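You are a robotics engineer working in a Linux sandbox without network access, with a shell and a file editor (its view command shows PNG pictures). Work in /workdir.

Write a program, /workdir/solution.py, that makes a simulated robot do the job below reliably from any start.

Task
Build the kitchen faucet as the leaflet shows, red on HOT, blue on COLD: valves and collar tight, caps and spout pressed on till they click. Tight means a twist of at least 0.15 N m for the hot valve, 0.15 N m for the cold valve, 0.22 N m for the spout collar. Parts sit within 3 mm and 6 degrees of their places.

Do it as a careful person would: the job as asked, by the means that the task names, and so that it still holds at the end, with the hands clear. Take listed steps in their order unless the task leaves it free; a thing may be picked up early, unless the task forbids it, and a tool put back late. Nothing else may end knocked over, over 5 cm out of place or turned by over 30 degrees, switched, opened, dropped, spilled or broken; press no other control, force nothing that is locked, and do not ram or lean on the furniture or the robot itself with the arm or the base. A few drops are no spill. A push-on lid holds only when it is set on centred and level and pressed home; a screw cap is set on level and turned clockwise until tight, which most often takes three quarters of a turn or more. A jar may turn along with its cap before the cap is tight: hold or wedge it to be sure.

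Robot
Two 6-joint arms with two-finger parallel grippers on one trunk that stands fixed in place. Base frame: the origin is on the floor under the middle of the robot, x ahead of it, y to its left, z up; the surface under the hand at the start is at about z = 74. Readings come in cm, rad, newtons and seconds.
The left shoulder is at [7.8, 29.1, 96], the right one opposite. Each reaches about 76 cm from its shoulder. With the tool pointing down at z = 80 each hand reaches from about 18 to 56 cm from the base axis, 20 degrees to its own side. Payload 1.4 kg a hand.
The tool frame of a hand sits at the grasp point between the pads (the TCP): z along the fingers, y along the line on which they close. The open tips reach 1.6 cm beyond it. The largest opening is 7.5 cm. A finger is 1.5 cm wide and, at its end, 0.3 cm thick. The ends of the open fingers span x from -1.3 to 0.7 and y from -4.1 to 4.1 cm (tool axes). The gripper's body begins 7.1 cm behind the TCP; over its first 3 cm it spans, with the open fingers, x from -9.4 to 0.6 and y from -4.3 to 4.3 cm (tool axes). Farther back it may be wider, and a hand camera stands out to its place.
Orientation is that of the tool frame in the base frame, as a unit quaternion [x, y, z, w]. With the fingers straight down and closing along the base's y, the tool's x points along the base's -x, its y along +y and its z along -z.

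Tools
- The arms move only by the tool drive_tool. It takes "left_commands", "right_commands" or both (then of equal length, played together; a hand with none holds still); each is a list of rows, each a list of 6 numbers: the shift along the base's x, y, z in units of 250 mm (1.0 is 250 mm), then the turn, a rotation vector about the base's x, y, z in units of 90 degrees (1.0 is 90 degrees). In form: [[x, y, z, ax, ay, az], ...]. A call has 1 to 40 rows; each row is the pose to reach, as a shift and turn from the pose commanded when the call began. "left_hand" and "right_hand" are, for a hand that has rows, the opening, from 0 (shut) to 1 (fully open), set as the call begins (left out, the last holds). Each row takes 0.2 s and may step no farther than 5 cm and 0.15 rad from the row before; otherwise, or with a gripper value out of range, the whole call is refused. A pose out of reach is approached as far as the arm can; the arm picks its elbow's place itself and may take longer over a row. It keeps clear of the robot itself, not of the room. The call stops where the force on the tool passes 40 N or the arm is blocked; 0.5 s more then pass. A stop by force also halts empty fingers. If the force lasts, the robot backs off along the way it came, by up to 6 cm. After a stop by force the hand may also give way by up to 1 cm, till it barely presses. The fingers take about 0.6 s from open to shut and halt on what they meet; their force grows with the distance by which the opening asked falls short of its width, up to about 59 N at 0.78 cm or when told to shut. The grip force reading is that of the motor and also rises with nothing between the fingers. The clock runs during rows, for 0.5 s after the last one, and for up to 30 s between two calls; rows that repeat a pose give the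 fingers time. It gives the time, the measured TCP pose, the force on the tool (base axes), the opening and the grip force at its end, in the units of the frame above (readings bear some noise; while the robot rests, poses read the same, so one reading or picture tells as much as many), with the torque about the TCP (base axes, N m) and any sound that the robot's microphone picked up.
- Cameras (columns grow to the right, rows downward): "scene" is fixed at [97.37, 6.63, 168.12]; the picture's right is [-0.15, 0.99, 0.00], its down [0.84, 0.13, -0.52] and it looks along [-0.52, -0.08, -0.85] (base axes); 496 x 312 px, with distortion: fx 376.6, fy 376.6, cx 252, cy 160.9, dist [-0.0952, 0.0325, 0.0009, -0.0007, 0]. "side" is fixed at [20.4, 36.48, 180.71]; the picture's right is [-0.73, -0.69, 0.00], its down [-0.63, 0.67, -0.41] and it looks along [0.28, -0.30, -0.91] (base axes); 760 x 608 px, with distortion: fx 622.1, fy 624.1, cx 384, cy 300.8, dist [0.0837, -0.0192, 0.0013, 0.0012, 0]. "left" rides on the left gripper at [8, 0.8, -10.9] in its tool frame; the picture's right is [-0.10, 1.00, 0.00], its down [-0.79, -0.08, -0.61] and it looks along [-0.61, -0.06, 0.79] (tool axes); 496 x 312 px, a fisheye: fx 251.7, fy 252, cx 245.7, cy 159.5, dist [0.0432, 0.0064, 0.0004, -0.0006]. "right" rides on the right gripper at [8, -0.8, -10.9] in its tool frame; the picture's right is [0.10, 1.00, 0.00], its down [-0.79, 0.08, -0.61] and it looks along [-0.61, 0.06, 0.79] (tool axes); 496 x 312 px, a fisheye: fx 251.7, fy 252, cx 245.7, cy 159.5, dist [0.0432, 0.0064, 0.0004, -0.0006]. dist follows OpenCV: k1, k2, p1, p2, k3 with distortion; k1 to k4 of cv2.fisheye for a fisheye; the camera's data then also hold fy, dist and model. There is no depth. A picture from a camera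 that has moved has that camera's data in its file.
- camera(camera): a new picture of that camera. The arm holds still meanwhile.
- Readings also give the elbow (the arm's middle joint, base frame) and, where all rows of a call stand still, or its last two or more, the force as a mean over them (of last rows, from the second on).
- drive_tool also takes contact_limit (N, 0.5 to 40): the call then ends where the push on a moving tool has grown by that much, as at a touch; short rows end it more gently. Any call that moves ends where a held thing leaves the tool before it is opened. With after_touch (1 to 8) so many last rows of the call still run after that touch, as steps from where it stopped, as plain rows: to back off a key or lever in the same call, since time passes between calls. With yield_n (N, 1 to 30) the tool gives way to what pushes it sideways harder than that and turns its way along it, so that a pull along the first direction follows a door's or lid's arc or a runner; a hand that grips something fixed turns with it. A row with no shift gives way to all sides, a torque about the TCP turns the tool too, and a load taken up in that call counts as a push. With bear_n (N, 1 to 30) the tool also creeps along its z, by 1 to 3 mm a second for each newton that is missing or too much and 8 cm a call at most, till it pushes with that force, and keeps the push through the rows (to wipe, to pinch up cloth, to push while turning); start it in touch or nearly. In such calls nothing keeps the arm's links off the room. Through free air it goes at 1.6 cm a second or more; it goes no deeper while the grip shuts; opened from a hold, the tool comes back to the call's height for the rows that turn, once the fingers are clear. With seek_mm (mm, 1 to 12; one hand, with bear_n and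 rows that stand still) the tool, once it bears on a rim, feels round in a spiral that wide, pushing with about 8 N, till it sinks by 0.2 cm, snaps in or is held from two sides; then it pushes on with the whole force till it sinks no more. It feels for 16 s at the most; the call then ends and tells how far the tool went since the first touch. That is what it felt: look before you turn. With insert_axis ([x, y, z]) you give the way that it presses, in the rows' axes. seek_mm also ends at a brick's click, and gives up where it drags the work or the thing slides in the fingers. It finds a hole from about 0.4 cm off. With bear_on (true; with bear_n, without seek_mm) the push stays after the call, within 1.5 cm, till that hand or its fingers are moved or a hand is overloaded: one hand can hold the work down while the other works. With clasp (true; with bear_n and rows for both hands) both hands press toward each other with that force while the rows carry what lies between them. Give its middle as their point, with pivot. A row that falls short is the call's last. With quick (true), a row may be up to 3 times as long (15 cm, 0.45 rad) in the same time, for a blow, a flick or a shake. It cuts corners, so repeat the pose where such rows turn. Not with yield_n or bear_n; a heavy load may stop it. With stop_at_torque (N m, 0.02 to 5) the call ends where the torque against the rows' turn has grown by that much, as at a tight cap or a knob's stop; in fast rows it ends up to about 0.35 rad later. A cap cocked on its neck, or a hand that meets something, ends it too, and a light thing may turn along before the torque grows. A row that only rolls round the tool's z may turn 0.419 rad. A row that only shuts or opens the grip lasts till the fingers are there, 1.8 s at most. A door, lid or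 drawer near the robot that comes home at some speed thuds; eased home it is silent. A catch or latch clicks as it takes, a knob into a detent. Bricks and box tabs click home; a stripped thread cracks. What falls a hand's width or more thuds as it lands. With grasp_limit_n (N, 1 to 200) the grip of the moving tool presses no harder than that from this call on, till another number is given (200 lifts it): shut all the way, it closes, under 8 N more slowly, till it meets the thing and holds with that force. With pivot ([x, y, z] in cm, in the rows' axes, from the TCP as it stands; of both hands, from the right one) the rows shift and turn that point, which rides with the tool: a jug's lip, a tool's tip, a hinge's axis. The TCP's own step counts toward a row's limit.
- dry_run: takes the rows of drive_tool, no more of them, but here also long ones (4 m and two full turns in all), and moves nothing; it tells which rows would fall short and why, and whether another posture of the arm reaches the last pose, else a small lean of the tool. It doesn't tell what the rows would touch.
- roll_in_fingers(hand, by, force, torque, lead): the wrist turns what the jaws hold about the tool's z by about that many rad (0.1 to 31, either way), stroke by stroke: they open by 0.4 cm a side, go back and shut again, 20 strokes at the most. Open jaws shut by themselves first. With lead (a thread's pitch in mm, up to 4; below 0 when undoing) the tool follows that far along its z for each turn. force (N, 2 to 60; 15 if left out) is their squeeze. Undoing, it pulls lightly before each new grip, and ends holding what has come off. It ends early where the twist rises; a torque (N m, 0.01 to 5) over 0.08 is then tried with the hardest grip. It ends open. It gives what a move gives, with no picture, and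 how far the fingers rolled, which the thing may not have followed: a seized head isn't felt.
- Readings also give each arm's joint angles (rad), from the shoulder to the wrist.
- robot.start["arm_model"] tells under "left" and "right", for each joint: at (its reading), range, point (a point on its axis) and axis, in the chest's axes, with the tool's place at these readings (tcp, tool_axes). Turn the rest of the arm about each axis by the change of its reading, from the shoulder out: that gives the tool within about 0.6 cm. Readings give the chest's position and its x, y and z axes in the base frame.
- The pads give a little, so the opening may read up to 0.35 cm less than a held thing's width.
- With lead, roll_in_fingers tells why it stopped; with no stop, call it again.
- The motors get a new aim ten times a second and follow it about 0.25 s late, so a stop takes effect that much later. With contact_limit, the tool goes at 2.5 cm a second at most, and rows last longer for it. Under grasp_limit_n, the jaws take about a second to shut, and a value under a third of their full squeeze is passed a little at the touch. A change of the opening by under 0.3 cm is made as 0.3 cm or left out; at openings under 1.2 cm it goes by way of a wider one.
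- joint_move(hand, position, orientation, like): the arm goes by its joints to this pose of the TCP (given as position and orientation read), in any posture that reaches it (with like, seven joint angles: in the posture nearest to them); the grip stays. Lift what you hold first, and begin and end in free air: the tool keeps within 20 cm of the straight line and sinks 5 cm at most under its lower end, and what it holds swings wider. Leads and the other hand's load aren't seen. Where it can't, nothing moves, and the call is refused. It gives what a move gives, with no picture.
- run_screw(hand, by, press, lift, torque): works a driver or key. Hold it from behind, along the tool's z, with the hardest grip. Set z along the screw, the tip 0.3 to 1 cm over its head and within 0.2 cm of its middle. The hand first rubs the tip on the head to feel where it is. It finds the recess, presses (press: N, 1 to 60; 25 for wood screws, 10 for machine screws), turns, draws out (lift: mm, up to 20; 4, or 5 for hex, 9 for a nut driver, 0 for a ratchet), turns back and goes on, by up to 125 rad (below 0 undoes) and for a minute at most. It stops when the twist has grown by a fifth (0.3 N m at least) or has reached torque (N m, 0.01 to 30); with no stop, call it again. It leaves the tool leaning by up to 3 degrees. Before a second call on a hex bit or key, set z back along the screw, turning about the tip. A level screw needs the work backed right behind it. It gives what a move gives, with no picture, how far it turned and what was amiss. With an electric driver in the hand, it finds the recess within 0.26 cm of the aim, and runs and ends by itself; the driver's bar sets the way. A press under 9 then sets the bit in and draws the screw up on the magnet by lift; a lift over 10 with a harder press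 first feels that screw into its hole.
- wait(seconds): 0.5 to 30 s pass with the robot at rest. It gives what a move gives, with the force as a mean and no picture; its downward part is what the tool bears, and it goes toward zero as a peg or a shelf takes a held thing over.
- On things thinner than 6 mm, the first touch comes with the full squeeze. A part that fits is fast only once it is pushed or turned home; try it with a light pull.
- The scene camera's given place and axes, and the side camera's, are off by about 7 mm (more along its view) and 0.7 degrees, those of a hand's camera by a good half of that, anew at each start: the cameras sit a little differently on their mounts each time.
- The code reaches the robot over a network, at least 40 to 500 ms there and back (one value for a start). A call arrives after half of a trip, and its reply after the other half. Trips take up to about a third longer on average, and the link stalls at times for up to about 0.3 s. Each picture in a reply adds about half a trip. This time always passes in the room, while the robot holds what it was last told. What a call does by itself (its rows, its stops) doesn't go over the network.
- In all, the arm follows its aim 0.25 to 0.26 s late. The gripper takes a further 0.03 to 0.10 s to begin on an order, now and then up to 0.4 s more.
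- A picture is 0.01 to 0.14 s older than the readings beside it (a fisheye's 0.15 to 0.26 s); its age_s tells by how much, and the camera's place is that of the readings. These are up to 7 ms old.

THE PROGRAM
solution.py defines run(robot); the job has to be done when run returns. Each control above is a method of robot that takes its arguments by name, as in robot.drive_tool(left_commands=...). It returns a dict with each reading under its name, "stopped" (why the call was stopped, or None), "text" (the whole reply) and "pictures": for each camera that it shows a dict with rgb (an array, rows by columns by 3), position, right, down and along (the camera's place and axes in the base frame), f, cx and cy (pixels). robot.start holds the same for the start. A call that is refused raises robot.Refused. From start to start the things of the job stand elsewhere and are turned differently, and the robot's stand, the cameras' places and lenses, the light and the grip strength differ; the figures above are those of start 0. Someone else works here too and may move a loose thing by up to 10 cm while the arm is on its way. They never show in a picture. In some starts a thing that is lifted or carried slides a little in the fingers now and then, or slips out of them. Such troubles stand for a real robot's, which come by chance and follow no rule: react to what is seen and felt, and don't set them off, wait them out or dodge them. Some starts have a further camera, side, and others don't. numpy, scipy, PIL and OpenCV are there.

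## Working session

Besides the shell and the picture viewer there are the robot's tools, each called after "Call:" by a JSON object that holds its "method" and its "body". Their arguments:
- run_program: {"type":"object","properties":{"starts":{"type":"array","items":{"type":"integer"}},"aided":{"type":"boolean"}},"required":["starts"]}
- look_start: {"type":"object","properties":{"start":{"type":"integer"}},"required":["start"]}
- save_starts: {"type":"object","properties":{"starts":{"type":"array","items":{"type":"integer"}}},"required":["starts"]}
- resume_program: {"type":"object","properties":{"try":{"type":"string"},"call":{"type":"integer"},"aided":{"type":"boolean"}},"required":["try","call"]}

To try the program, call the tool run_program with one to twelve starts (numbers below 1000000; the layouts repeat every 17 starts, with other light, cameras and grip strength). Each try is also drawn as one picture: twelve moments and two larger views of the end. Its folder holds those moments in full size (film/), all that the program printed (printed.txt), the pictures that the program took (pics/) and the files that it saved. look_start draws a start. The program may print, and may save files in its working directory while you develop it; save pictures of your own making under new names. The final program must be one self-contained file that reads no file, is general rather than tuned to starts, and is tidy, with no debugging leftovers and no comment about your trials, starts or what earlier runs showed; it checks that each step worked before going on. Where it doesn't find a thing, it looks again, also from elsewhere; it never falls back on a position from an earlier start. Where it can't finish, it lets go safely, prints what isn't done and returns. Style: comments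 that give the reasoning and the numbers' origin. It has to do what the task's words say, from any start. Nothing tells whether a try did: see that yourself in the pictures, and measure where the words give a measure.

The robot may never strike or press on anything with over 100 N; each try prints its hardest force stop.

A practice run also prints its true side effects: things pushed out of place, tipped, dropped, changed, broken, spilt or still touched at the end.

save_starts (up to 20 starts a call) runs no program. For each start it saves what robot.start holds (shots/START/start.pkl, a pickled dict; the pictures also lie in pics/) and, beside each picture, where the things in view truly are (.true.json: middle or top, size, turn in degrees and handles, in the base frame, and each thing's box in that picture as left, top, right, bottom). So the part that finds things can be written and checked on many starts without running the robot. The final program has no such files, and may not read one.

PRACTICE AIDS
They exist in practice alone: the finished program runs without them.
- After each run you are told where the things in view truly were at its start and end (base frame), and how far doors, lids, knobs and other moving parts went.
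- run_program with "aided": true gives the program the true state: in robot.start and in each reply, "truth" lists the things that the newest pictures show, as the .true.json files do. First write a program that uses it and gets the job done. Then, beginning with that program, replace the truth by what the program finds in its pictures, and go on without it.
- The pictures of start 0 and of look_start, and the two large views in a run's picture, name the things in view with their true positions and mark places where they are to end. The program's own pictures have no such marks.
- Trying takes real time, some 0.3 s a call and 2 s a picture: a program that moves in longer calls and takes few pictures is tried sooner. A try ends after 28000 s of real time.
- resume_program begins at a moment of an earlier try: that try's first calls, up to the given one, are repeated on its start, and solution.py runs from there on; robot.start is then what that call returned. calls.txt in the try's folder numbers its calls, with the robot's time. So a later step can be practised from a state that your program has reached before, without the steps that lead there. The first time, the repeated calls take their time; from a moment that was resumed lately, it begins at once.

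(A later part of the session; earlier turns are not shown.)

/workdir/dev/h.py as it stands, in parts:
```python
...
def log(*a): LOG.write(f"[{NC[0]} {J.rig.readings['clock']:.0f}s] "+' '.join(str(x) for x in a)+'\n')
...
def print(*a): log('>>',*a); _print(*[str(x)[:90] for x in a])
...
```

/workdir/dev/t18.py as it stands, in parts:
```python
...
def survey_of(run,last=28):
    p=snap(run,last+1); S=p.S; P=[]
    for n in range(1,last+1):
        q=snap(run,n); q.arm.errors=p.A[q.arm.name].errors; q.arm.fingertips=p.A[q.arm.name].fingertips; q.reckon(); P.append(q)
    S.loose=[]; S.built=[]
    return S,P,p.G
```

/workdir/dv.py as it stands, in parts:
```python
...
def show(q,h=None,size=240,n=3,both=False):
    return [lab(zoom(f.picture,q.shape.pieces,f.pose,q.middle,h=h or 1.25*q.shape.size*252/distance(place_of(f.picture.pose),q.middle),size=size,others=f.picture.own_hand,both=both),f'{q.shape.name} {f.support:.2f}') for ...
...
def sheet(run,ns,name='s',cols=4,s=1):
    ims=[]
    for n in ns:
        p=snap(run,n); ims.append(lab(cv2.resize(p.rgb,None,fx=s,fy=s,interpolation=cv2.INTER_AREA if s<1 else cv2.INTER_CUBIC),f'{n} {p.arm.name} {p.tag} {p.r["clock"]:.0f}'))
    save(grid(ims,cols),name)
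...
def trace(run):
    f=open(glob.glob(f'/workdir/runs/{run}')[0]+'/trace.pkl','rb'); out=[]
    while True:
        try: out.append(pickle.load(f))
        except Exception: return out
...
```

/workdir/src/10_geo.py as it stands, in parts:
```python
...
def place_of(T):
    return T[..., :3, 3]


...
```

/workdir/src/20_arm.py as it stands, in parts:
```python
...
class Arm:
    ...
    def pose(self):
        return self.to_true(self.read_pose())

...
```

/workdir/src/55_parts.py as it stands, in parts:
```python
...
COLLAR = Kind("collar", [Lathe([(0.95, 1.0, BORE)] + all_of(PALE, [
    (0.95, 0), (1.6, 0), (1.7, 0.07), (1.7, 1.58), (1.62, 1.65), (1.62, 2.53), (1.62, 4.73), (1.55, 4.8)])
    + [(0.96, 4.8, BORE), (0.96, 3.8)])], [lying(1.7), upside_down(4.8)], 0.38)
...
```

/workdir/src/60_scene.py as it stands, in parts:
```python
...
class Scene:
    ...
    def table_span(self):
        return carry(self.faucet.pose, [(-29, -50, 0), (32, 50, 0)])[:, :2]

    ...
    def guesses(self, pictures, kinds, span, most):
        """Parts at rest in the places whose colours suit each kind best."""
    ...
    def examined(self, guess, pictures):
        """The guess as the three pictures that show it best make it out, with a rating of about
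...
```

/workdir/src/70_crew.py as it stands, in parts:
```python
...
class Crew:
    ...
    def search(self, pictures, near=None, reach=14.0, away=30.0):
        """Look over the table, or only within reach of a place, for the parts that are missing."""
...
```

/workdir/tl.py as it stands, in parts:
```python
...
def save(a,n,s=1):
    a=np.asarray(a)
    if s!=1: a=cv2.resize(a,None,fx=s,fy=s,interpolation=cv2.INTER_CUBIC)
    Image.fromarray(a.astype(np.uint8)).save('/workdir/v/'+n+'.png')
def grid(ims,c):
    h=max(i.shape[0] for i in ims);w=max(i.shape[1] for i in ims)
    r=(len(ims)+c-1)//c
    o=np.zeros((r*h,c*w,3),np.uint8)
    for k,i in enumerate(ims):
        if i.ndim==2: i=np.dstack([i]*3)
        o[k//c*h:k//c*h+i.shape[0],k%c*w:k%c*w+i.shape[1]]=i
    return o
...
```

```bash
cd /workdir; grep -n -B5 -A6 "Setback" runs/031_start70/log.txt | cut -c1-250
```

```text
28-[179 303s]    inspect pic 48 1.07 0.56/115 0.53/127 moved [ 0.02 -0.21  0.03] err [-0.08  0.05  0.26] tilt 90/90 true [18.4, 14.5, 75.3] yaw -132.0
29-[179 303s]    next_move hot valve left grip 1 cost 7.6 tilt 30>22 from [18.43 14.66 75.56] rest (array([32.42, 20.06, 75.3 ]), np.False_)
30-[187 322s]    take pic 49 0.57/115 0.53/127 0.57/169 width 3.28 force 56.9 hold [-1.27  0.04 -0.09]
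31-[188 324s]    ! stopped in row 6 (left hand): the held thing left the tool; the commanded pose is now the measured one
32-[189 326s]    set_down SETBACK stopped in row 6 (left hand): the held thing left the tool; the commanded pose is now the measured one
33:[189 326s] >> Setback: stopped in row 6 (left hand): the held thing left the tool; the commanded pose is now the measured one
34-[211 364s]    search pic 56 for ['hot valve'] near [25.38 16.59 80.14] {'reach': np.float64(13.280243893371345)} found [('hot valve', 1.1, [19.8, 14.5, 75.3])] truth [('hot valve', [19.7, 14.5, 75.3], 90)]
35-[211 364s] STEP hot valve
36-[211 364s]    next_move hot valve left grip 0 cost 3.8 tilt 27>60 from [19.81 14.53 75.28] rest (array([52.4 , 35.95, 74.  ]), np.True_)
37-[217 375s]    inspect pic 58 1.14 0.57/128 0.59/124 moved [-0.07  0.14  0.04] err [-0.08  0.05  0.03] tilt 90/90 true [19.7, 14.5, 75.3] yaw 174.0
38-[217 375s]    next_move hot valve left grip 0 cost 3.8 tilt 27>60 from [19.74 14.67 75.33] rest (array([52.4 , 35.95, 74.  ]), np.True_)
39-[226 396s]    take pic 59 0.59/124 0.57/128 0.54/174 width 0.7 force 56.8 hold [4.92 0.1  2.1 ]
40-[227 399s]    ! stopped in row 8 (left hand): the held thing left the tool; the commanded pose is now the measured one
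41-[228 400s]    set_down SETBACK stopped in row 8 (left hand): the held thing left the tool; the commanded pose is now the measured one
42:[228 400s] >> Setback: stopped in row 8 (left hand): the held thing left the tool; the commanded pose is now the measured one
43-[251 438s]    search pic 66 for ['hot valve'] near [23.8   8.63 88.28] {'reach': np.float64(13.280243893371345)} found [('hot valve', 1.06, [31.8, 2.6, 75.4])] truth [('hot valve', [31.5, 2.3, 75.3], 90)]
44-[251 438s] STEP hot valve
45-[251 438s]    next_move hot valve right grip 2 cost 8.5 tilt 8>8 from [31.85  2.56 75.4 ] rest (array([27.75, 15.39, 75.3 ]), np.False_)
46-[258 459s]    inspect pic 68 1.08 0.60/140 0.50/142 moved [0.03 0.11 0.02] err [0.14 0.13 0.13] tilt 90/90 true [31.5, 2.3, 75.3] yaw -177.0
47-[258 459s]    next_move hot valve right grip 2 cost 8.5 tilt 8>7 from [31.88  2.68 75.43] rest (array([27.75, 15.39, 75.3 ]), np.False_)
48-[267 484s]    take pic 69 0.60/140 0.50/142 0.53/184 width 6.67 force 57.0 hold [ 0.09 -3.35  0.56]
--
66-[397 748s]    inspect pic 80 1.08 0.55/153 0.55/133 moved [0.08 0.19 0.11] err [0.16 0.31 0.14] tilt 90/90 true [47.8, 12.0, 75.3] yaw -61.0
67-[397 748s]    next_move cold valve right grip 0 cost 2.8 tilt 45>45 from [48.1  12.71 75.44] rest (array([ 24.75, -46.83,  74.  ]), np.True_)
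68-[406 765s]    take pic 81 0.53/153 0.55/133 0.51/159 width 0.7 force 57.5 hold [-3.66  0.11  4.27]
69-[407 768s]    ! stopped in row 8 (right hand): the held thing left the tool; the commanded pose is now the measured one
70-[408 769s]    set_down SETBACK stopped in row 8 (right hand): the held thing left the tool; the commanded pose is now the measured one
71:[408 769s] >> Setback: stopped in row 8 (right hand): the held thing left the tool; the commanded pose is now the measured one
72-[425 798s]    search pic 86 for ['cold valve'] near [47.19  7.08 86.85] {'reach': np.float64(13.280243893371345)} found [('cold valve', 1.1, [51.2, 4.0, 75.3])] truth [('cold valve', [51.0, 3.4, 75.3], 90)]
73-[425 798s] STEP cold valve
74-[425 798s]    next_move cold valve right grip 0 cost 4.2 tilt 30>30 from [51.18  4.01 75.32] rest (array([30.09, 14.42, 75.3 ]), np.False_)
75-[432 820s]    inspect pic 88 1.08 0.55/136 0.56/114 moved [ 0.04 -0.    0.08] err [-0.01  0.17  0.1 ] tilt 90/90 true [51.0, 3.4, 75.3] yaw 88.0
76-[432 820s]    next_move cold valve right grip 0 cost 4.1 tilt 30>30 from [51.22  4.01 75.4 ] rest (array([30.09, 14.42, 75.3 ]), np.False_)
77-[438 836s]    take pic 89 0.55/136 0.56/114 0.55/148 width 0.7 force 56.9 hold [ 4.55  0.01 -1.92]
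--
80-[450 856s]    next_move cold valve left grip 0 cost 2.2 tilt 38>52 from [30.06 17.61 75.3 ] rest (array([25.65, 11.68, 74.  ]), np.True_)
81-[457 875s]    inspect pic 91 1.07 0.50/148 0.60/131 moved [ 0.12 -0.28  0.05] err [ 0.19 -0.1   0.05] tilt 90/90 true [29.9, 17.2, 75.3] yaw 179.0
82-[457 875s]    next_move cold valve left grip 0 cost 2.0 tilt 45>45 from [30.18 17.33 75.35] rest (array([25.65, 11.68, 74.  ]), np.True_)
83-[468 896s]    ! stopped in row 3 (left hand): the held thing left the tool; the commanded pose is now the measured one
84-[468 896s]    take SETBACK stopped in row 3 (left hand): the held thing left the tool; the commanded pose is now the measured one
85:[468 896s] >> Setback: stopped in row 3 (left hand): the held thing left the tool; the commanded pose is now the measured one
86-[484 916s]    search pic 97 for ['cold valve'] near [30.69 17.25 78.38] {'reach': np.float64(13.280243893371345)} found [('cold valve', 1.1, [30.4, 18.1, 75.3])] truth [('cold valve', [30.2, 18.0, 75.3], 90)]
87-[484 916s] STEP cold valve
88-[484 916s]    next_move cold valve left grip 0 cost 2.2 tilt 38>52 from [30.42 18.11 75.3 ] rest (array([25.65, 11.68, 74.  ]), np.True_)
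89-[490 929s]    inspect pic 99 1.03 0.52/153 0.53/129 moved [0.02 0.06 0.06] err [ 0.16 -0.06  0.06] tilt 90/90 true [30.2, 18.0, 75.3] yaw -167.0
90-[490 929s]    next_move cold valve left grip 0 cost 2.1 tilt 38>52 from [30.44 18.17 75.36] rest (array([25.65, 11.68, 74.  ]), np.True_)
91-[496 945s]    take pic 100 0.51/152 0.53/129 0.57/154 width 0.7 force 57.0 hold [-3.95  0.    3.85]
--
153-[884 1592s] STEP cold cap
154-[884 1592s]    next_move cold cap right grip 0 cost 1.9 tilt 15>15 from [21.55  2.83 74.86] rest None
155-[891 1610s]    inspect pic 156 1.01 0.45/44 0.67/41 moved [-0.04  0.05 -0.06] err [-0.13  0.24  0.  ] tilt 0/0 true [21.4, 2.5, 74.8] yaw 34.0
156-[891 1610s]    next_move cold cap right grip 0 cost 2.1 tilt 15>15 from [21.51  2.88 74.8 ] rest None
157-[891 1610s]    take SETBACK no clear way was found
158:[891 1610s] >> Setback: no clear way was found
159-[891 1610s] STEP cold cap
160-[891 1610s]    next_move cold cap left grip 0 cost 1.6 tilt 22>23 from [21.51  2.88 74.8 ] rest (array([25.66, 10.18, 74.  ]), np.True_)
161-[898 1629s]    inspect pic 158 0.94 0.50/49 0.55/27 moved [ 0.2  -0.21  0.04] err [0.07 0.03 0.04] tilt 0/0 true [21.4, 2.5, 74.8] yaw 34.0
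162-[898 1629s]    next_move cold cap left grip 0 cost 1.6 tilt 22>23 from [21.71  2.67 74.84] rest (array([25.66, 10.18, 74.  ]), np.True_)
163-[908 1647s]    take pic 159 0.49/49 0.47/33 0.61/46 width 1.87 force 57.0 hold [-0.35  0.    1.94]
164-[917 1660s]    sink 2.00 3.0 74.85/0 74.70/0 74.43/0 74.26/1 74.11/2 74.09/5 foot [-13.14  15.08]
```

```bash
cd /workdir; grep -n -B5 -A4 "passed its limit\|blocked" runs/031_start*/log.txt | cut -c1-260; grep -h "loose" runs/031_start*/log.txt | python3 -c "
import sys,re
for l in sys.stdin: print(re.findall(r\"\('([a-z ]+)', ([0-9.]+)\)\",l)[-3:])"; echo; for r in 028 029 031; do grep -h -B1 "press 16" runs/${r}_start*/log.txt | grep -v "^--" | awk '/sink/{n=NF; for(i=1;i<=NF;i++) if($i=="foot"){s=$(i-2)" "$(i-1)" "$(i+1)$(i+2)$(i+3)$(i+4)}} /press/{for(i=1;i<=NF;i++) if($i=="foot"){print s," -> click",$6,$(i-1),$(i+1),$(i+2),$(i+3),$(i+4)}}'; done | sort -k2 | cut -c1-110
```

```text
runs/031_start70/log.txt-172-[959 1730s]    ! None heard: snap
runs/031_start70/log.txt-173-[959 1730s]    sink 2.21 4.0 86.76/-0 86.67/0 86.49/-0 86.19/0 86.08/1 85.82/0 85.61/1 85.45/1 85.28/0 85.20/4 85.07/10 foot [  0.   -10.13]
runs/031_start70/log.txt-174-[966 1737s]    check pic 168 True rating 1.00 0.56/54 0.53/38 off [-0.04 -0.01 -0.01] err [-0.04  0.04 -0.06] tilt 0/0 true [38.5, -15.2, 86.0] yaw -26.0
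runs/031_start70/log.txt-175-[966 1737s] STEP seal
runs/031_start70/log.txt-176-[966 1737s]    next_move seal right grip 1 cost 0.3 tilt 0>10 from [ 49.3  -22.04  74.21] rest None
runs/031_start70/log.txt:177:[968 1745s]    ! stopped in row 7 (right hand): the force on the tool passed its limit at 40 N (the readings are from after the stop); the commanded pose is now the measured one heard: pop
runs/031_start70/log.txt-178-[976 1756s]    inspect pic 170 1.23 0.72/134 0.78/116 moved [ 0.02 -0.05 -0.04] err [ 0.12 -0.11 -0.03] tilt 0/0 true [48.7, -22.4, 74.2] yaw 147.0
runs/031_start70/log.txt-179-[976 1756s]    next_move seal right grip 1 cost 0.4 tilt 7>13 from [ 49.31 -22.09  74.17] rest None
runs/031_start70/log.txt-180-[985 1770s]    sink 1.20 2.5 74.71/0 74.43/0 74.20/0 74.13/5 74.10/8 
runs/031_start70/log.txt-181-[988 1775s]    take pic 171 0.78/116 0.73/134 0.80/125 width 0.7 force 57.0 hold [ 0.24 -1.38  1.81]
[('hot cap', '1.04'), ('washer', '0.85'), ('washer', '0.8')]
[('washer', '0.98'), ('cold cap', '0.83'), ('cold valve', '0.83')]
[('cold valve', '1.08'), ('cold cap', '1.04'), ('handle', '0.9')]
[('handle', '1.03'), ('washer', '0.87'), ('cold cap', '0.81')]
[('cold cap', '0.9'), ('handle', '0.87'), ('shroud', '0.84')]
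[('shroud', '0.93'), ('shroud', '0.89'), ('handle', '0.89')]
[('spout', '0.91'), ('collar', '0.85'), ('shroud', '0.71')]
[('washer', '1.03'), ('collar', '1.02'), ('cold valve', '1.02')]
[('hot valve', '0.95'), ('washer', '0.87'), ('cold valve', '0.8')]
[('washer', '0.92'), ('washer', '0.72'), ('shroud', '0.57')]
[('shroud', '0.8'), ('cold valve', '0.71'), ('hot cap', '0.55')]
[('shroud', '0.86'), ('hot cap', '0.86'), ('cold cap', '0.86')]

86.10/1 86.01/6 [0.0510.29]  -> click 0 85.67/17 [ 0.27 10.54] 
86.10/1 86.01/6 [0.0510.29]  -> click 1 84.97/10 [ -0.03 -10.09] 
86.10/1 86.01/6 [0.0510.29]  -> click 1 84.97/10 [ -0.1 -10.18] 
86.10/1 86.01/6 [0.0510.29]  -> click 1 85.06/8 [-0.02 10. ] 
86.10/1 86.01/6 [0.0510.29]  -> click 1 85.11/7 [ -0.04 -10.11] 
86.10/1 86.01/6 [0.0510.29]  -> click 1 85.12/8 [ 0.03 10.2 ]
86.10/1 86.01/6 [0.0510.29]  -> click 1 85.14/11 [ 0.05 10.19] 
86.10/1 86.01/6 [0.0510.29]  -> click 1 85.16/10 [-0.08 10.05]  
86.10/1 86.01/6 [0.0510.29]  -> click 1 85.16/8 [ 0.04 -10.17] 
86.10/1 86.01/6 [0.0510.29]  -> click 1 85.20/9 [ 0.01 10.16] 
86.10/1 86.01/6 [0.0510.29]  -> click 1 85.35/10 [ 0.02 10.18] 
86.07/2 86.01/6 [0.0610.2]  -> click 0 84.81/15 [ 0.05 10.15] 
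86.07/2 86.01/6 [0.0610.2]  -> click 1 85.03/10 [ 0.02 -10.14] 
86.07/2 86.01/6 [0.0610.2]  -> click 1 85.03/15 [ 0. 10.2] 
86.07/2 86.01/6 [0.0610.2]  -> click 1 85.04/8 [-0.2 -9.95]  
86.07/2 86.01/6 [0.0610.2]  -> click 1 85.05/8 [ -0.06 -10.11] 
86.07/2 86.01/6 [0.0610.2]  -> click 1 85.09/6 [ -0.02 -10.14] 
86.07/2 86.01/6 [0.0610.2]  -> click 1 85.10/10 [-0.06 10.25]  
86.07/2 86.01/6 [0.0610.2]  -> click 1 85.10/10 [-0.1 10.24]  
86.07/2 86.01/6 [0.0610.2]  -> click 1 85.10/11 [ 0. 10.21] 
86.07/2 86.01/6 [0.0610.2]  -> click 1 85.11/10 [ 0.01 10.07] 
86.07/2 86.01/6 [0.0610.2]  -> click 1 85.11/6 [-0.01 10.12]  
86.07/2 86.01/6 [0.0610.2]  -> click 1 85.15/7 [ 0.04 -10.22] 
86.07/2 86.01/6 [0.0610.2]  -> click 1 85.15/8 [ -0.05 -10.08] 
86.07/2 86.01/6 [0.0610.2]  -> click 1 85.18/8 [-0.01 10.14]  
86.07/2 86.01/6 [0.0610.2]  -> click 1 85.19/9 [ -0.01 -10.02] 
86.07/2 86.01/6 [0.0610.2]  -> click 1 85.20/7 [ -0.06 -10.02] 
86.07/2 86.01/6 [0.0610.2]  -> click 1 85.27/6 [-0.26 10.41]  
86.07/2 86.01/6 [0.0610.2]  -> click 1 85.67/9 [ 0.24 -10.05] 
  -> click 1 84.96/10 [ -0.02 -10.18] 
  -> click 1 84.97/13 [-0.09 10.28]  
  -> click 1 85.00/8 [ 0.04 -10.24] 
  -> click 1 85.03/8 [ 0.04 -10.15] 
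  -> click 1 85.04/9 [ -0.02 -10.05] 
  -> click 1 85.06/9 [ -0. -10.03] 
  -> click 1 85.10/10 [-0.09 10.22]  
  -> click 1 85.10/7 [ 0.19 -10.1 ]
  -> click 1 85.11/14 [ 0.05 10.17] 
  -> click 1 85.12/10 [-0.03 10.18]  
  -> click 1 85.14/5 [ 0.01 -10.11] 
  -> click 1 85.15/11 [-0.01 10.13]  
  -> click 1 85.15/8 [-0.07 10.16]  
  -> click 1 85.16/7 [ -0.11 -10.12] 
  -> click 1 85.20/8 [-0.11 10.09]  
  -> click 1 85.21/10 [-0.06 10.18]  
  -> click 1 85.22/10 [ 0. 10.16] 
  -> click 1 85.23/8 [ -0.01 -10.18] 
  -> click 1 85.26/9 [ -0.08 -10.03] 
  -> click 1 85.27/10 [ 0.02 10.23] 
```

```bash
cd /workdir; sed -n 165,178p runs/031_start70/log.txt | cut -c1-250; cat > /tmp/a.py <<'E'
from dv import *
T=trace('031_start70')
for t in T:
    if 958<=t['n']<=974: print(t['n'],t['ctx'],t['arm'],t['rows'],t['ok'],place_of(t['true']),'aim',place_of(t['aim']),t['f'],t['w'],np.array(t['q']),t['k'])
sheet('031_start70',[165,166,167,168,169,170],cols=3)
E
python3 - < /tmp/a.py | cut -c1-260
```

```text
[921 1665s]    set_down ok
[921 1665s]    next_move cold cap right grip 0 cost 0.0 tilt 8>8 from [25.53 10.25 74.7 ] rest None
[928 1682s]    inspect pic 161 1.17 0.65/50 0.63/41 moved [-0.18  0.36  0.19] err [0.2  0.24 0.09] tilt 0/0 true [25.0, 10.2, 74.8] yaw 5.0
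[928 1682s]    next_move cold cap right grip 0 cost 0.0 tilt 7>8 from [25.35 10.61 74.89] rest None
[936 1696s]    take pic 162 0.64/50 0.62/41 0.62/57 width 1.83 force 57.2 hold [ 0.12 -0.    1.89]
[942 1710s]    measure pic 164 d 0.16 off [-0.06  0.04] z 88.47 hold [0.19 0.12 1.95] ['0.45/38 0.33/22', '0.49/39 0.32/23'] err [ 0.05  0.09 -0.13] tilt 0/0 true [38.4, -15.2, 89.3] yaw -25.0
[947 1715s]    measure pic 166 d 0.06 off [-0.21 -0.03] z 86.87 hold [0.2  0.17 1.94] ['0.42/39 0.22/22'] err [-0.01  0.02 -0.13] tilt 0/1 true [38.3, -15.2, 87.7] yaw -26.0
[959 1730s]    ! None heard: snap
[959 1730s]    sink 2.21 4.0 86.76/-0 86.67/0 86.49/-0 86.19/0 86.08/1 85.82/0 85.61/1 85.45/1 85.28/0 85.20/4 85.07/10 foot [  0.   -10.13]
[966 1737s]    check pic 168 True rating 1.00 0.56/54 0.53/38 off [-0.04 -0.01 -0.01] err [-0.04  0.04 -0.06] tilt 0/0 true [38.5, -15.2, 86.0] yaw -26.0
[966 1737s] STEP seal
[966 1737s]    next_move seal right grip 1 cost 0.3 tilt 0>10 from [ 49.3  -22.04  74.21] rest None
[968 1745s]    ! stopped in row 7 (right hand): the force on the tool passed its limit at 40 N (the readings are from after the stop); the commanded pose is now the measured one heard: pop
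[976 1756s]    inspect pic 170 1.23 0.72/134 0.78/116 moved [ 0.02 -0.05 -0.04] err [ 0.12 -0.11 -0.03] tilt 0/0 true [48.7, -22.4, 74.2] yaw 147.0
958 insert right 2 True [ 39.01 -15.04  87.15] aim [ 38.7  -15.51  86.72] [-0.4, 1.0, 4.4] 1.83 [ 0.41  0.45  0.    1.7   0.89  1.54 -0.1 ] {}
959 insert right 2 True [ 38.95 -15.01  87.02] aim [ 38.7  -15.51  86.52] [0.9, 0.2, 9.5] 1.83 [ 0.42  0.46  0.    1.7   0.88  1.54 -0.1 ] {}
960 search right 1 True [ 38.97 -15.04  87.07] aim [ 38.45 -15.61  86.81] [1.4, 1.4, 4.9] 1.83 [ 0.41  0.45  0.    1.71  0.88  1.54 -0.1 ] {}
961 search right 2 True [ 38.98 -15.01  87.09] aim [ 38.45 -15.61  86.81] [-0.3, -0.4, -0.7] 3.94 [ 0.42  0.45  0.    1.71  0.88  1.54 -0.1 ] {'opening': 3.94}
962 search right 4 True [ 38.41 -15.33  91.38] aim [ 38.03 -15.87  91.43] [0.8, -0.9, -0.8] 3.94 [ 0.41  0.39  0.    1.62  1.03  1.54 -0.09] {}
967 inspect left 16 True [ 24.62  32.88 102.98] aim [ 25.1   32.78 102.66] [-0.2, -0.1, -1.1] 7.49 [-0.14 -0.27  0.    1.85  1.4   1.53 -0.16] {}
968 inspect right 7 False [ 44.59 -17.73  85.71] aim [ 48.69 -21.16  82.34] [-1.2, -0.2, 4.8] 7.49 [ 0.23  0.71  0.    1.36  1.07  1.28 -0.46] {'opening': 7.5}
969 inspect right 2 True [ 44.68 -18.13  87.18] aim [ 44.1  -18.26  87.61] [-0.5, 0.7, -0.2] 7.49 [ 0.23  0.71  0.    1.31  1.13  1.3  -0.47] {}
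970 inspect right 11 True [ 50.35 -21.81  82.25] aim [ 49.74 -21.92  82.37] [-2.7, -0.4, -0.2] 7.49 [0.16 0.86 0.   1.23 0.96 1.63 0.35] {'opening': 7.5}
973 inspect right 11 True [ 48.29 -22.31  80.07] aim [ 47.6  -22.23  80.04] [-1.0, 0.8, 0.0] 7.49 [ 0.07  0.56  0.    1.9   0.3   1.13 -0.83] {'opening': 7.5}
974 inspect right 1 True [ 48.19 -21.87  80.28] aim [ 47.6  -22.23  80.04] [1.0, 0.9, -1.4] 7.49 [ 0.07  0.56  0.    1.9   0.3   1.1  -0.83] {}
```

View /workdir/v/s.png

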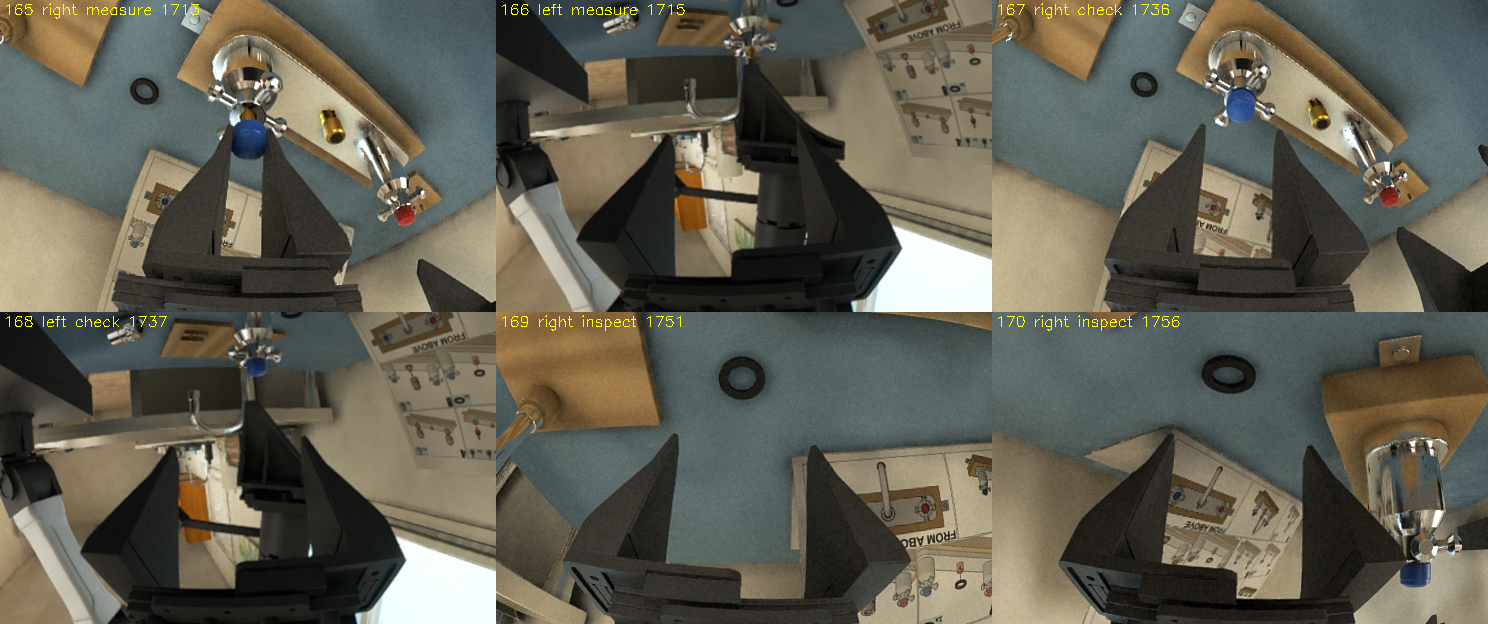

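```bash
cd /workdir; grep -ho "heard: [a-z, ]*" runs/0{26,27,28,29,30,31}_start*/log.txt | sort | uniq -c; grep -H "heard: pop" runs/*/log.txt | cut -c1-200; python3 - <<'E'
import glob,re
rows=[]
for f in sorted(glob.glob('runs/0[23][0189]_start*/log.txt')):
    L=[l for l in open(f) if 'heard' not in l]
    for k,l in enumerate(L):
        m=re.search(r'press (16|27) click (\d) (\S+)/(\S+) .* (\S+)/(\S+) foot (.*)',l)
        if m and (m[2]=='0' or float(m[3])>(85.75 if m[1]=='16' else 82.2)): rows.append((m[1],m[3],m[4],'click',m[2],m[5],m[6],m[7],f.split('/')[1]))
        elif m: rows.append((m[1],None))
print(sum(r[1] is None and r[0]=='16' for r in rows),sum(r[1] is None and r[0]=='27' for r in rows))
for r in sorted(r for r in rows if r[1]): print(*r)
E
```

```text
      1 heard: pop
    109 heard: snap
     12 heard: thud
      3 heard: thud, thud
runs/031_start70/log.txt:[968 1745s]    ! stopped in row 7 (right hand): the force on the tool passed its limit at 40 N (the readings are from after the stop); the commanded pose is now the measured o
28 31
16 85.79 5 click 1 84.97 10 [ -0.1  -10.18] 031_start69
16 85.97 5 click 1 85.11 10 [ 0.01 10.07] 029_start34
16 86.01 6 click 0 84.81 15 [ 0.05 10.15] 029_start33
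16 86.01 6 click 0 85.67 17 [ 0.27 10.54] 031_start65
27 82.66 3 click 0 81.74 28 [-0.11 -0.56] 029_start42
```

```bash
cd /workdir; grep -B5 -A10 "press 16 click 0" runs/029_start33/log.txt | cut -c1-280
```

```text
[689 1094s]    next_move hot cap right grip 0 cost 1.7 tilt 52>52 from [ 67.41 -11.13  74.79] rest None
[696 1107s]    take pic 111 0.82/41 0.79/40 0.61/56 width 1.84 force 57.9 hold [ 1.24 -0.    1.55]
[702 1120s]    measure pic 113 d 0.36 off [0.18 0.02] z 88.21 hold [1.43 0.02 1.79] ['0.48/56 0.15/25', '0.43/49 0.01/22'] err [-0.01 -0.03  0.11] tilt 1/1 true [53.7, 15.2, 88.8] yaw 126.0
[707 1124s]    measure pic 115 d 0.15 off [-0.01 -0.17] z 86.69 hold [1.55 0.06 1.8 ] ['0.51/52 0.43/33'] err [-0.01 -0.01  0.09] tilt 1/0 true [53.5, 15.0, 87.3] yaw 126.0
[717 1134s]    sink 2.28 4.0 86.83/1 86.68/1 86.39/1 86.28/1 86.13/1 86.07/2 86.01/6 foot [ 0.06 10.2 ]
[745 1163s]    press 16 click 0 86.01/6 85.97/10 85.93/7 85.90/11 .. 85.72/9 85.70/7 85.17/4 85.11/4 85.03/8 84.97/10 84.94/9 84.91/13 84.90/13 84.86/16 84.81/15 foot [ 0.05 10.15]
[752 1170s]    check pic 117 True rating 0.58 0.47/56 0.45/37 off [-0.05 -0.04  0.07] err [-0.05  0.01 -0.08] tilt 0/0 true [53.5, 15.1, 86.1] yaw 118.0
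[752 1170s] >> Setback: the hot cap doesn't sit well
[774 1202s]    search pic 124 for ['hot cap'] near [54.05 14.77 85.51] {'reach': np.float64(11.077032961426898)} found [] truth [('hot index cap', [53.5, 15.1, 86.1], 0)]
[774 1202s] STEP hot cap
[780 1210s]    check pic 126 BLIND True rating 0.78 0.60/51 0.63/55 off [-0.02 -0.04  0.1 ] err [-0.02  0.01 -0.05] tilt 0/0 true [53.5, 15.1, 86.1] yaw 118.0
[780 1210s]    next_move hot cap left grip 0 cost 0.1 tilt 22>23 from [53.98 14.72 86.05] rest None
[786 1222s]    inspect pic 128 0.80 0.65/51 0.61/52 moved [0.07 0.03 0.02] err [ 0.05  0.04 -0.03] tilt 0/0 true [53.5, 15.1, 86.1] yaw 118.0
[786 1222s]    next_move hot cap left grip 0 cost 0.1 tilt 23>23 from [54.05 14.75 86.07] rest None
[795 1234s]    take pic 129 0.60/52 0.64/51 0.60/52 width 1.88 force 57.4 hold [ 0.56 -0.    1.85]
[801 1244s]    measure pic 131 d 0.23 off [ 0.09 -0.04] z 88.34 hold [ 0.63 -0.19  1.9 ] ['0.57/43 0.35/24', '0.57/43 0.35/24'] err [-0.01  0.01 -0.06] tilt 0/1 true [53.6, 15.1, 89.1] yaw 115.0
```

```bash
cd /workdir; cat dev/t18.py; grep -h loose runs/031_start67/log.txt runs/031_start72/log.txt runs/031_start73/log.txt| cut -c1-400; grep -n "collar" runs/031_start67/log.txt | head -5 | cut -c1-200; grep -n "inspect" runs/031_start7[23]/log.txt | awk '{print $1,$6,$7}' | tr '\n' ';'
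```

```text
from dv import *
def survey_of(run,last=28):
    p=snap(run,last+1); S=p.S; P=[]
    for n in range(1,last+1):
        q=snap(run,n); q.arm.errors=p.A[q.arm.name].errors; q.arm.fingertips=p.A[q.arm.name].fingertips; q.reckon(); P.append(q)
    S.loose=[]; S.built=[]
    return S,P,p.G
[87 124s] loose [('collar', 1.66), ('seal', 1.21), ('hot valve', 1.2), ('washer', 1.16), ('handle', 1.05), ('spout', 1.05), ('shroud', 1.03), ('washer', 0.94), ('hot cap', 0.93), ('cold valve', 0.92), ('cold cap', 0.9), ('handle', 0.87), ('shroud', 0.84)]
[87 120s] loose [('seal', 1.28), ('shroud', 1.24), ('collar', 1.23), ('cold valve', 1.19), ('handle', 1.1), ('hot valve', 1.08), ('handle', 1.06), ('hot cap', 1.0), ('spout', 0.94), ('cold cap', 0.93), ('washer', 0.92), ('washer', 0.72), ('shroud', 0.57)]
[87 124s] loose [('seal', 1.15), ('hot valve', 1.06), ('washer', 1.01), ('shroud', 0.97), ('collar', 0.94), ('washer', 0.93), ('spout', 0.92), ('cold cap', 0.91), ('handle', 0.89), ('handle', 0.84), ('shroud', 0.8), ('cold valve', 0.71), ('hot cap', 0.55)]
2:[87 124s] loose [('collar', 1.66), ('seal', 1.21), ('hot valve', 1.2), ('washer', 1.16), ('handle', 1.05), ('spout', 1.05), ('shroud', 1.03), ('washer', 0.94), ('hot cap', 0.93), ('cold valve', 0.92
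163:[1215 1763s] STEP collar
164:[1215 1763s]    next_move collar NONE
166:[1221 1778s]    next_move collar NONE
167:[1221 1778s] >> Setback: the collar is out of reach
runs/031_start72/log.txt:10:[93 1.08 0.61/88;runs/031_start72/log.txt:19:[134 1.03 0.57/89;runs/031_start72/log.txt:28:[175 1.15 0.63/151;runs/031_start72/log.txt:34:[202 0.97 0.47/144;runs/031_start72/log.txt:43:[242 1.02 0.51/152;runs/031_start72/log.txt:49:[249 1.18 0.61/141;runs/031_start72/log.txt:55:[278 1.01 0.48/148;runs/031_start72/log.txt:68:[381 1.12 0.61/144;runs/031_start72/log.txt:74:[407 0.98 0.49/142;runs/031_start72/log.txt:87:[515 1.37 0.61/98;runs/031_start72/log.txt:93:[544 1.25 0.48/159;runs/031_start72/log.txt:102:[601 1.25 0.53/171;runs/031_start72/log.txt:112:[663 1.23 0.44/245;runs/031_start72/log.txt:121:[719 0.98 0.35/244;runs/031_start72/log.txt:130:[771 1.10 0.86/52;runs/031_start72/log.txt:140:[815 1.18 0.70/28;runs/031_start72/log.txt:146:[845 0.89 0.42/52;runs/031_start72/log.txt:157:[891 1.33 0.86/112;runs/031_start72/log.txt:167:[946 1.23 0.42/226;runs/031_start72/log.txt:182:[1069 0.80 0.35/215;runs/031_start73/log.txt:8:[94 0.98 0.59/51;runs/031_start73/log.txt:16:[118 1.07 0.58/86;runs/031_start73/log.txt:25:[160 1.16 0.66/88;runs/031_start73/log.txt:34:[204 1.13 0.62/147;runs/031_start73/log.txt:40:[235 0.98 0.48/152;runs/031_start73/log.txt:53:[339 1.09 0.54/145;runs/031_start73/log.txt:60:[376 1.05 0.53/151;runs/031_start73/log.txt:73:[480 1.17 0.49/161;runs/031_start73/log.txt:82:[540 1.25 0.50/171;runs/031_start73/log.txt:91:[602 0.91 0.37/230;runs/031_start73/log.txt:105:[709 0.98 0.39/241;runs/031_start73/log.txt:114:[762 1.09 0.86/51;runs/031_start73/log.txt:124:[808 1.22 0.67/52;runs/031_start73/log.txt:134:[854 1.23 0.75/92;runs/031_start73/log.txt:155:[1025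 0.99 0.36/217;runs/031_start73/log.txt:161:[1050 0.95 0.39/233;runs/031_start73/log.txt:174:[1175 0.97 0.38/158;
```

```bash
cd /workdir; cat src/45_fit.py | sed -n '/^class Shape/,$p'; cat > /tmp/a.py <<'E'
exec(open('dev/t18.py').read())
S,P,G=survey_of('031_start67')
out=[S.examined(g,P) for g in S.guesses(P,[COLLAR],S.table_span(),6)]
out.sort(key=lambda q:-q.rating)
for q in out[:8]: print(round(q.rating,2),q.middle,[(round(f.support,2),f.count) for f in q.fits],q.pose[2,2].round(1))
save(grid(sum([show(q,both=True,n=2) for q in out[:3]],[]),2),'s')
E
python3 - < /tmp/a.py
```

```text
class Shape:
    """Pieces that belong together, with the middle and the radius of the whole."""

    def __init__(self, pieces, middle, size):
        self.pieces, self.middle, self.size = pieces, np.array(middle, float), size


class Thing:
    """A shape at some pose. It can serve as a piece of a larger shape."""

    def __init__(self, shape, pose):
        self.shape, self.pose, self.fits = shape, pose, []
        self.support = self.rating = 0.0

    @property
    def middle(self):
        return carry(self.pose, self.shape.middle)

    def contains(self, points):
        inside = (points - self.middle) ** 2 @ np.ones(3) < (self.shape.size + 0.3) ** 2
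        local = carry(inverse(self.pose), points[inside])
        inside[inside] = np.any([piece.contains(local) for piece in self.shape.pieces], axis=0)
        return inside

    def edges(self, eye, spacing):
        eye = carry(inverse(self.pose), eye)
        return carried_edges(self.pose, np.concatenate([piece.edges(eye, spacing) for piece in self.shape.pieces]))

    def flipped(self):
        """The thing turned end over end."""
        return Thing(self.shape, self.pose @ shift(*self.shape.middle) @ spin(X, math.pi) @ shift(*-self.shape.middle))

    def fit(self, picture, shifts, turns, others=()):
        return Fit(self, picture, shift(*self.middle), spread_of(shifts, turns), others)

    def located(self, pictures, spread, others=(), pivot=None):
        """The thing at the pose that suits all pictures, each counted by what it is sure of."""
        pivot = shift(*self.middle) if pivot is None else pivot
        thing = self
        for leeway in (spread, np.minimum(spread, spread_of(0.15, 0.05))):
            fits = [Fit(thing, picture, thing.pose @ inverse(self.pose) @ pivot, leeway, others) for picture in pictures]
            fits = [fit for fit in fits if fit.support > 0]
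            total, pull = np.diag(spread ** -2), np.zeros(6)
            for fit in fits:
                weight = np.linalg.inv(fit.doubt) * (fit.support / max(f.support for f in fits)) ** 4
                total, pull = total + weight, pull + weight @ offset(pivot, fit.pivot)
            move = np.linalg.solve(total, pull)
            thing = Thing(self.shape, pivot @ frame(move[:3], move[3:]) @ inverse(pivot) @ self.pose)
        thing.fits = fits
        thing.support = sum(fit.support * fit.count for fit in fits) / (sum(fit.count for fit in fits) + 5)
        return thing


def spread_of(shifts, turns):
    return np.r_[np.broadcast_to(shifts, 3), np.broadcast_to(turns, 3)]


# ------------------------------------------------------------------ searching the table

CELL = 0.25


class Overview:
    """What the pictures show together at each place and height over a part of the table."""

    def __init__(self, pictures, low, high, cell=CELL, ground=None, trust=lambda eye, points: 1.0):
        """Heights count from ground(places) if that is given, else from the floor.
        trust(eye, points) tells how much a picture from there says about these points."""
        self.pictures, self.trust, self.cell, self.layers = pictures, trust, cell, {}
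        self.grid = np.stack(np.meshgrid(*[np.arange(a, b, cell) for a, b in zip(low, high)], indexing="ij"), -1)
        self.ground = ground(self.grid) if ground else np.zeros(self.grid.shape[:2])

    def layer(self, height):
        """Each material's share at this height, near pictures counting most; 0 where none shows it."""
        if height not in self.layers:
            points = np.dstack([self.grid, self.ground + height])
            total, weights = np.zeros(points.shape[:2] + (PALE + 1,), np.float32), np.full(points.shape[:2], 0.03)
            for picture in self.pictures:
                # Weights change slowly, so every fourth cell will do for them.
                eye, few = place_of(picture.pose), points[2::4, 2::4]
                coarse = (30 / np.linalg.norm(few - eye, axis=-1)) ** 3 * sample(np.full_like(picture.free, 255), picture.project(few))
                coarse[coarse <= 0.1] = 0
                coarse[coarse > 0.1] *= self.trust(eye, few[coarse > 0.1])
                weight = cv2.resize(coarse, points.shape[1::-1])
                seen = weight > 0.02
                pixels = np.full(points.shape[:2] + (2,), -9.0)
                pixels[seen] = picture.project(points[seen])
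                weight = (weight * sample(picture.free, pixels)).astype(np.float32)
                total += sample(picture.materials, pixels) * weight[..., None]
                weights += weight
            self.layers[height] = (total / weights[..., None]).astype(np.float32)
        return self.layers[height]

    def match(self, pattern, yaw):
        """Score of a pattern (rows of x, y, height, material, weight) laid on each place."""
        cells = np.round(pattern[:, :2] @ spin(Z, yaw)[:2, :2].T / self.cell).astype(int)
        reach, score = np.abs(cells).max(), 0
        for height, material in np.unique(pattern[:, 2:4], axis=0):
            mine = (pattern[:, 2] == height) & (pattern[:, 3] == material)
            kernel = np.zeros((2 * reach + 1,) * 2, np.float32)
            np.add.at(kernel, tuple((cells[mine] + reach).T), pattern[mine, 4])
            layer = np.ascontiguousarray(self.layer(height)[..., int(material)])
            score = score + cv2.filter2D(layer, -1, kernel, borderType=cv2.BORDER_CONSTANT)
        return score

    def best(self, pattern, yaws, allowed, least, otherwise):
        """The pose on the floor of the pattern's best place, if it scores at least that."""
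        scores = np.where(allowed, [self.match(pattern, yaw) for yaw in yaws], -np.inf)
        k, i, j = np.unravel_index(scores.argmax(), scores.shape)
        return shift(*self.grid[i, j]) @ spin(Z, yaws[k]) if scores[k, i, j] >= least else otherwise


def patch(half_x, half_y, height, material, weight, at=(0.0, 0.0), hole=(0.0, 0.0)):
    """Pattern rows for a rectangle, or a frame round a hole, whose weights add up to weight."""
    x, y = (v.ravel() for v in np.meshgrid(np.arange(-half_x, half_x + 0.01, CELL), np.arange(-half_y, half_y + 0.01, CELL)))
    kept = (np.abs(x) >= hole[0]) | (np.abs(y) >= hole[1])
    return np.stack(np.broadcast_arrays(x[kept] + at[0], y[kept] + at[1], height, material, weight / kept.sum()), -1)


def ring(inner, outer, height, material, weight):
    """Pattern rows for a ring, whose weights add up to weight."""
    rows = patch(outer, outer, height, material, 1.0)
    radii = np.hypot(rows[:, 0], rows[:, 1])
    rows = rows[(inner <= radii) & (radii < outer)]
    rows[:, 4] = weight / len(rows)
    return rows
1.66 [83.94 36.72 75.69] [(np.float64(0.89), 12)] -0.0
1.05 [40.21 14.42 75.79] [(np.float64(0.35), 158), (np.float64(0.45), 155), (np.float64(0.4), 151)] -0.0
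0.67 [41.57 37.59 76.45] [(np.float64(0.32), 133), (np.float64(0.34), 113), (np.float64(0.1), 104)] -1.0
0.67 [41.59 37.61 76.44] [(np.float64(0.32), 133), (np.float64(0.33), 113), (np.float64(0.1), 104)] -1.0
0.54 [40.45 22.26 76.49] [(np.float64(0.25), 149), (np.float64(0.26), 133), (np.float64(0.12), 130)] -1.0
0.5 [40.67 13.4  76.36] [(np.float64(0.2), 164), (np.float64(0.18), 167), (np.float64(0.2), 153)] 1.0
0.46 [41.97 -6.24 75.79] [(np.float64(0.21), 165), (np.float64(0.17), 147), (np.float64(0.14), 117)] -0.0
0.46 [ 34.21 -15.82  76.41] [(np.float64(0.16), 141), (np.float64(0.28), 135), (np.float64(0.07), 118)] -1.0
```

View /workdir/v/s.png

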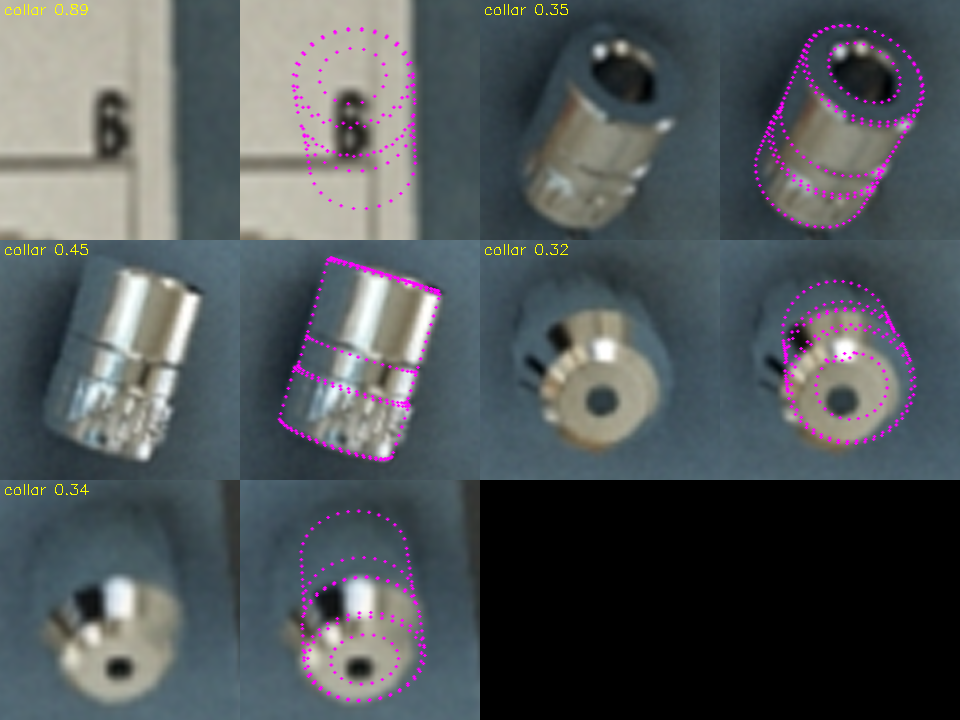

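```bash
cd /workdir; grep -n "self.go(\|\.built" src/*.py | cut -c1-190; grep -n "clicks" src/*.py | cut -c1-160; sed -n 1,60p src/10_geo.py
```

```text
src/60_scene.py:77:        self.loose, self.built = [], []
src/60_scene.py:100:        parts = [Thing(part.shape, inverse(self.faucet.pose) @ part.pose) for part in self.built]
src/60_scene.py:105:        return list((Counter(PARTS) - Counter(part.shape for part in self.loose + self.built)).elements())
src/60_scene.py:125:                + placed(self.spout_board, SPOUT_BOARD[1:2]) + [PLATFORM] + self.built)
src/60_scene.py:222:            if part.rating > least and part.shape in self.missing() and not any(overlap(part, other) for other in self.built):
src/70_crew.py:27:        return self.unseen + TRUNK + self.scene.fixtures() + solids_of(self.scene.loose + self.scene.built)
src/70_crew.py:59:                self.go(arm, parked(arm))
src/70_crew.py:61:                self.go(self.other(arm), parked(self.other(arm)))
src/70_crew.py:62:                self.go(arm, parked(arm))
src/70_crew.py:93:        self.go(arm, tool, **({} if arm.held else {"opening": FULL_OPENING}))
src/70_crew.py:216:                seen = max(found, key=lambda seen: seen.rating * (not any(overlap(seen, other) for other in others + scene.built)))
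src/75_hands.py:59:        self.go(arm, backed(move.pick, back), opening=grip.opening)
src/75_hands.py:107:        self.go(arm, raised(above, 2.5))
src/80_fit_in.py:49:        tops = [solid.pose[2, 3] + solid.half[2] for solid in solids_of(self.scene.built)
src/80_fit_in.py:83:                self.go(watcher, pose, opening=FULL_OPENING)
src/80_fit_in.py:123:        self.go(arm, raised(put, self.approach_height(step) - step.release))
src/80_fit_in.py:179:        self.go(arm, raised(start, 3.0), opening=opening)
src/80_fit_in.py:229:        self.scene.built.remove(spout)
src/80_fit_in.py:232:        self.scene.built.append(spout)
src/80_fit_in.py:249:            self.go(arm, backed(spout.pose @ held, 5.0), opening=grip.opening)
src/80_fit_in.py:289:        self.go(arm, raised(start, 7.0), opening=opening)
src/85_job.py:61:        self.scene.built = [Thing(each.kind, self.goal(each, each.seated)) for each in earlier]
src/85_job.py:115:            self.scene.built.append(Thing(step.kind, turned_like(goal, seen.pose, 0.0)))
src/85_job.py:122:        if len(self.scene.built) == STEPS.index(step):
src/85_job.py:125:            self.screw(step, self.scene.built[-1])
src/85_job.py:127:            self.square_up(step, self.scene.built[-1])
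src/20_arm.py:35:        self.robot, self.readings, self.clicks = robot, robot.start, 0
src/20_arm.py:45:        self.clicks += any("heard" in line and ("snap" in line or "click" in line) for line in reply["text"].splitlines())
src/65_grips.py:76:    """A cap is put on held high, or the fingertips would land on the handle before it clicks."""
src/75_hands.py:41:        """Push down till something clicks, with about that force at most. The soft arm would
src/75_hands.py:43:        start, clicks = arm.pose, self.rig.clicks
src/75_hands.py:46:            if self.rig.clicks > clicks or arm.reading("force")[2] > push or way[2] > 1.2:
src/80_fit_in.py:8:    is 1 for HOT, -1 for COLD. A part that clicks takes a push (N); one that screws, a twist (N m)."""
src/80_fit_in.py:129:            aim, clicks, entered = next_try(misses), self.rig.clicks, []
src/80_fit_in.py:139:                return self.rig.clicks > clicks
src/85_job.py:94:        arm, opening, clicks = move.arm, move.grip.opening, self.rig.clicks
src/85_job.py:102:        if not self.confirm(arm, step, part.pose, self.rig.clicks > clicks):
import contextlib
import copy
import functools
import itertools
import math
from collections import Counter

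import cv2
import numpy as np
from scipy import ndimage
from scipy.optimize import least_squares
from scipy.spatial.transform import Rotation

TABLE = 74.0
UP = np.array([0.0, 0.0, 1.0])
X, Y, Z = 0, 1, 2


# ------------------------------------------------------------------ poses
# A pose is a 4 x 4 matrix. Most helpers also take stacks of them.

def unit(v):
    v = np.asarray(v, float)
    return v / (np.linalg.norm(v, axis=-1, keepdims=True) + 1e-12)


def beyond(v, slack):
    """The vector, shortened by slack."""
    return unit(v) * max(np.linalg.norm(v) - slack, 0.0)


def shift(x=0.0, y=0.0, z=0.0):
    x, y, z = np.broadcast_arrays(x, y, z)
    T = np.tile(np.eye(4), x.shape + (1, 1))
    T[..., 0, 3], T[..., 1, 3], T[..., 2, 3] = x, y, z
    return T


def spin(axis, angle):
    angle = np.asarray(angle, float)
    T = np.tile(np.eye(4), angle.shape + (1, 1))
    i, j = (axis + 1) % 3, (axis + 2) % 3
    T[..., i, i] = T[..., j, j] = np.cos(angle)
    T[..., j, i], T[..., i, j] = np.sin(angle), -np.sin(angle)
    return T


def frame(position, rotvec=(0.0, 0.0, 0.0)):
    T = shift(*position)
    T[:3, :3] = cv2.Rodrigues(np.array(rotvec, float))[0]
    return T


def place_of(T):
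    return T[..., :3, 3]


def rotvec_between(A, B):
    """The turn, about the base's axes, that takes pose A to pose B."""
    return Rotation.from_matrix(B[..., :3, :3] @ np.swapaxes(A[..., :3, :3], -1, -2)).as_rotvec()
```

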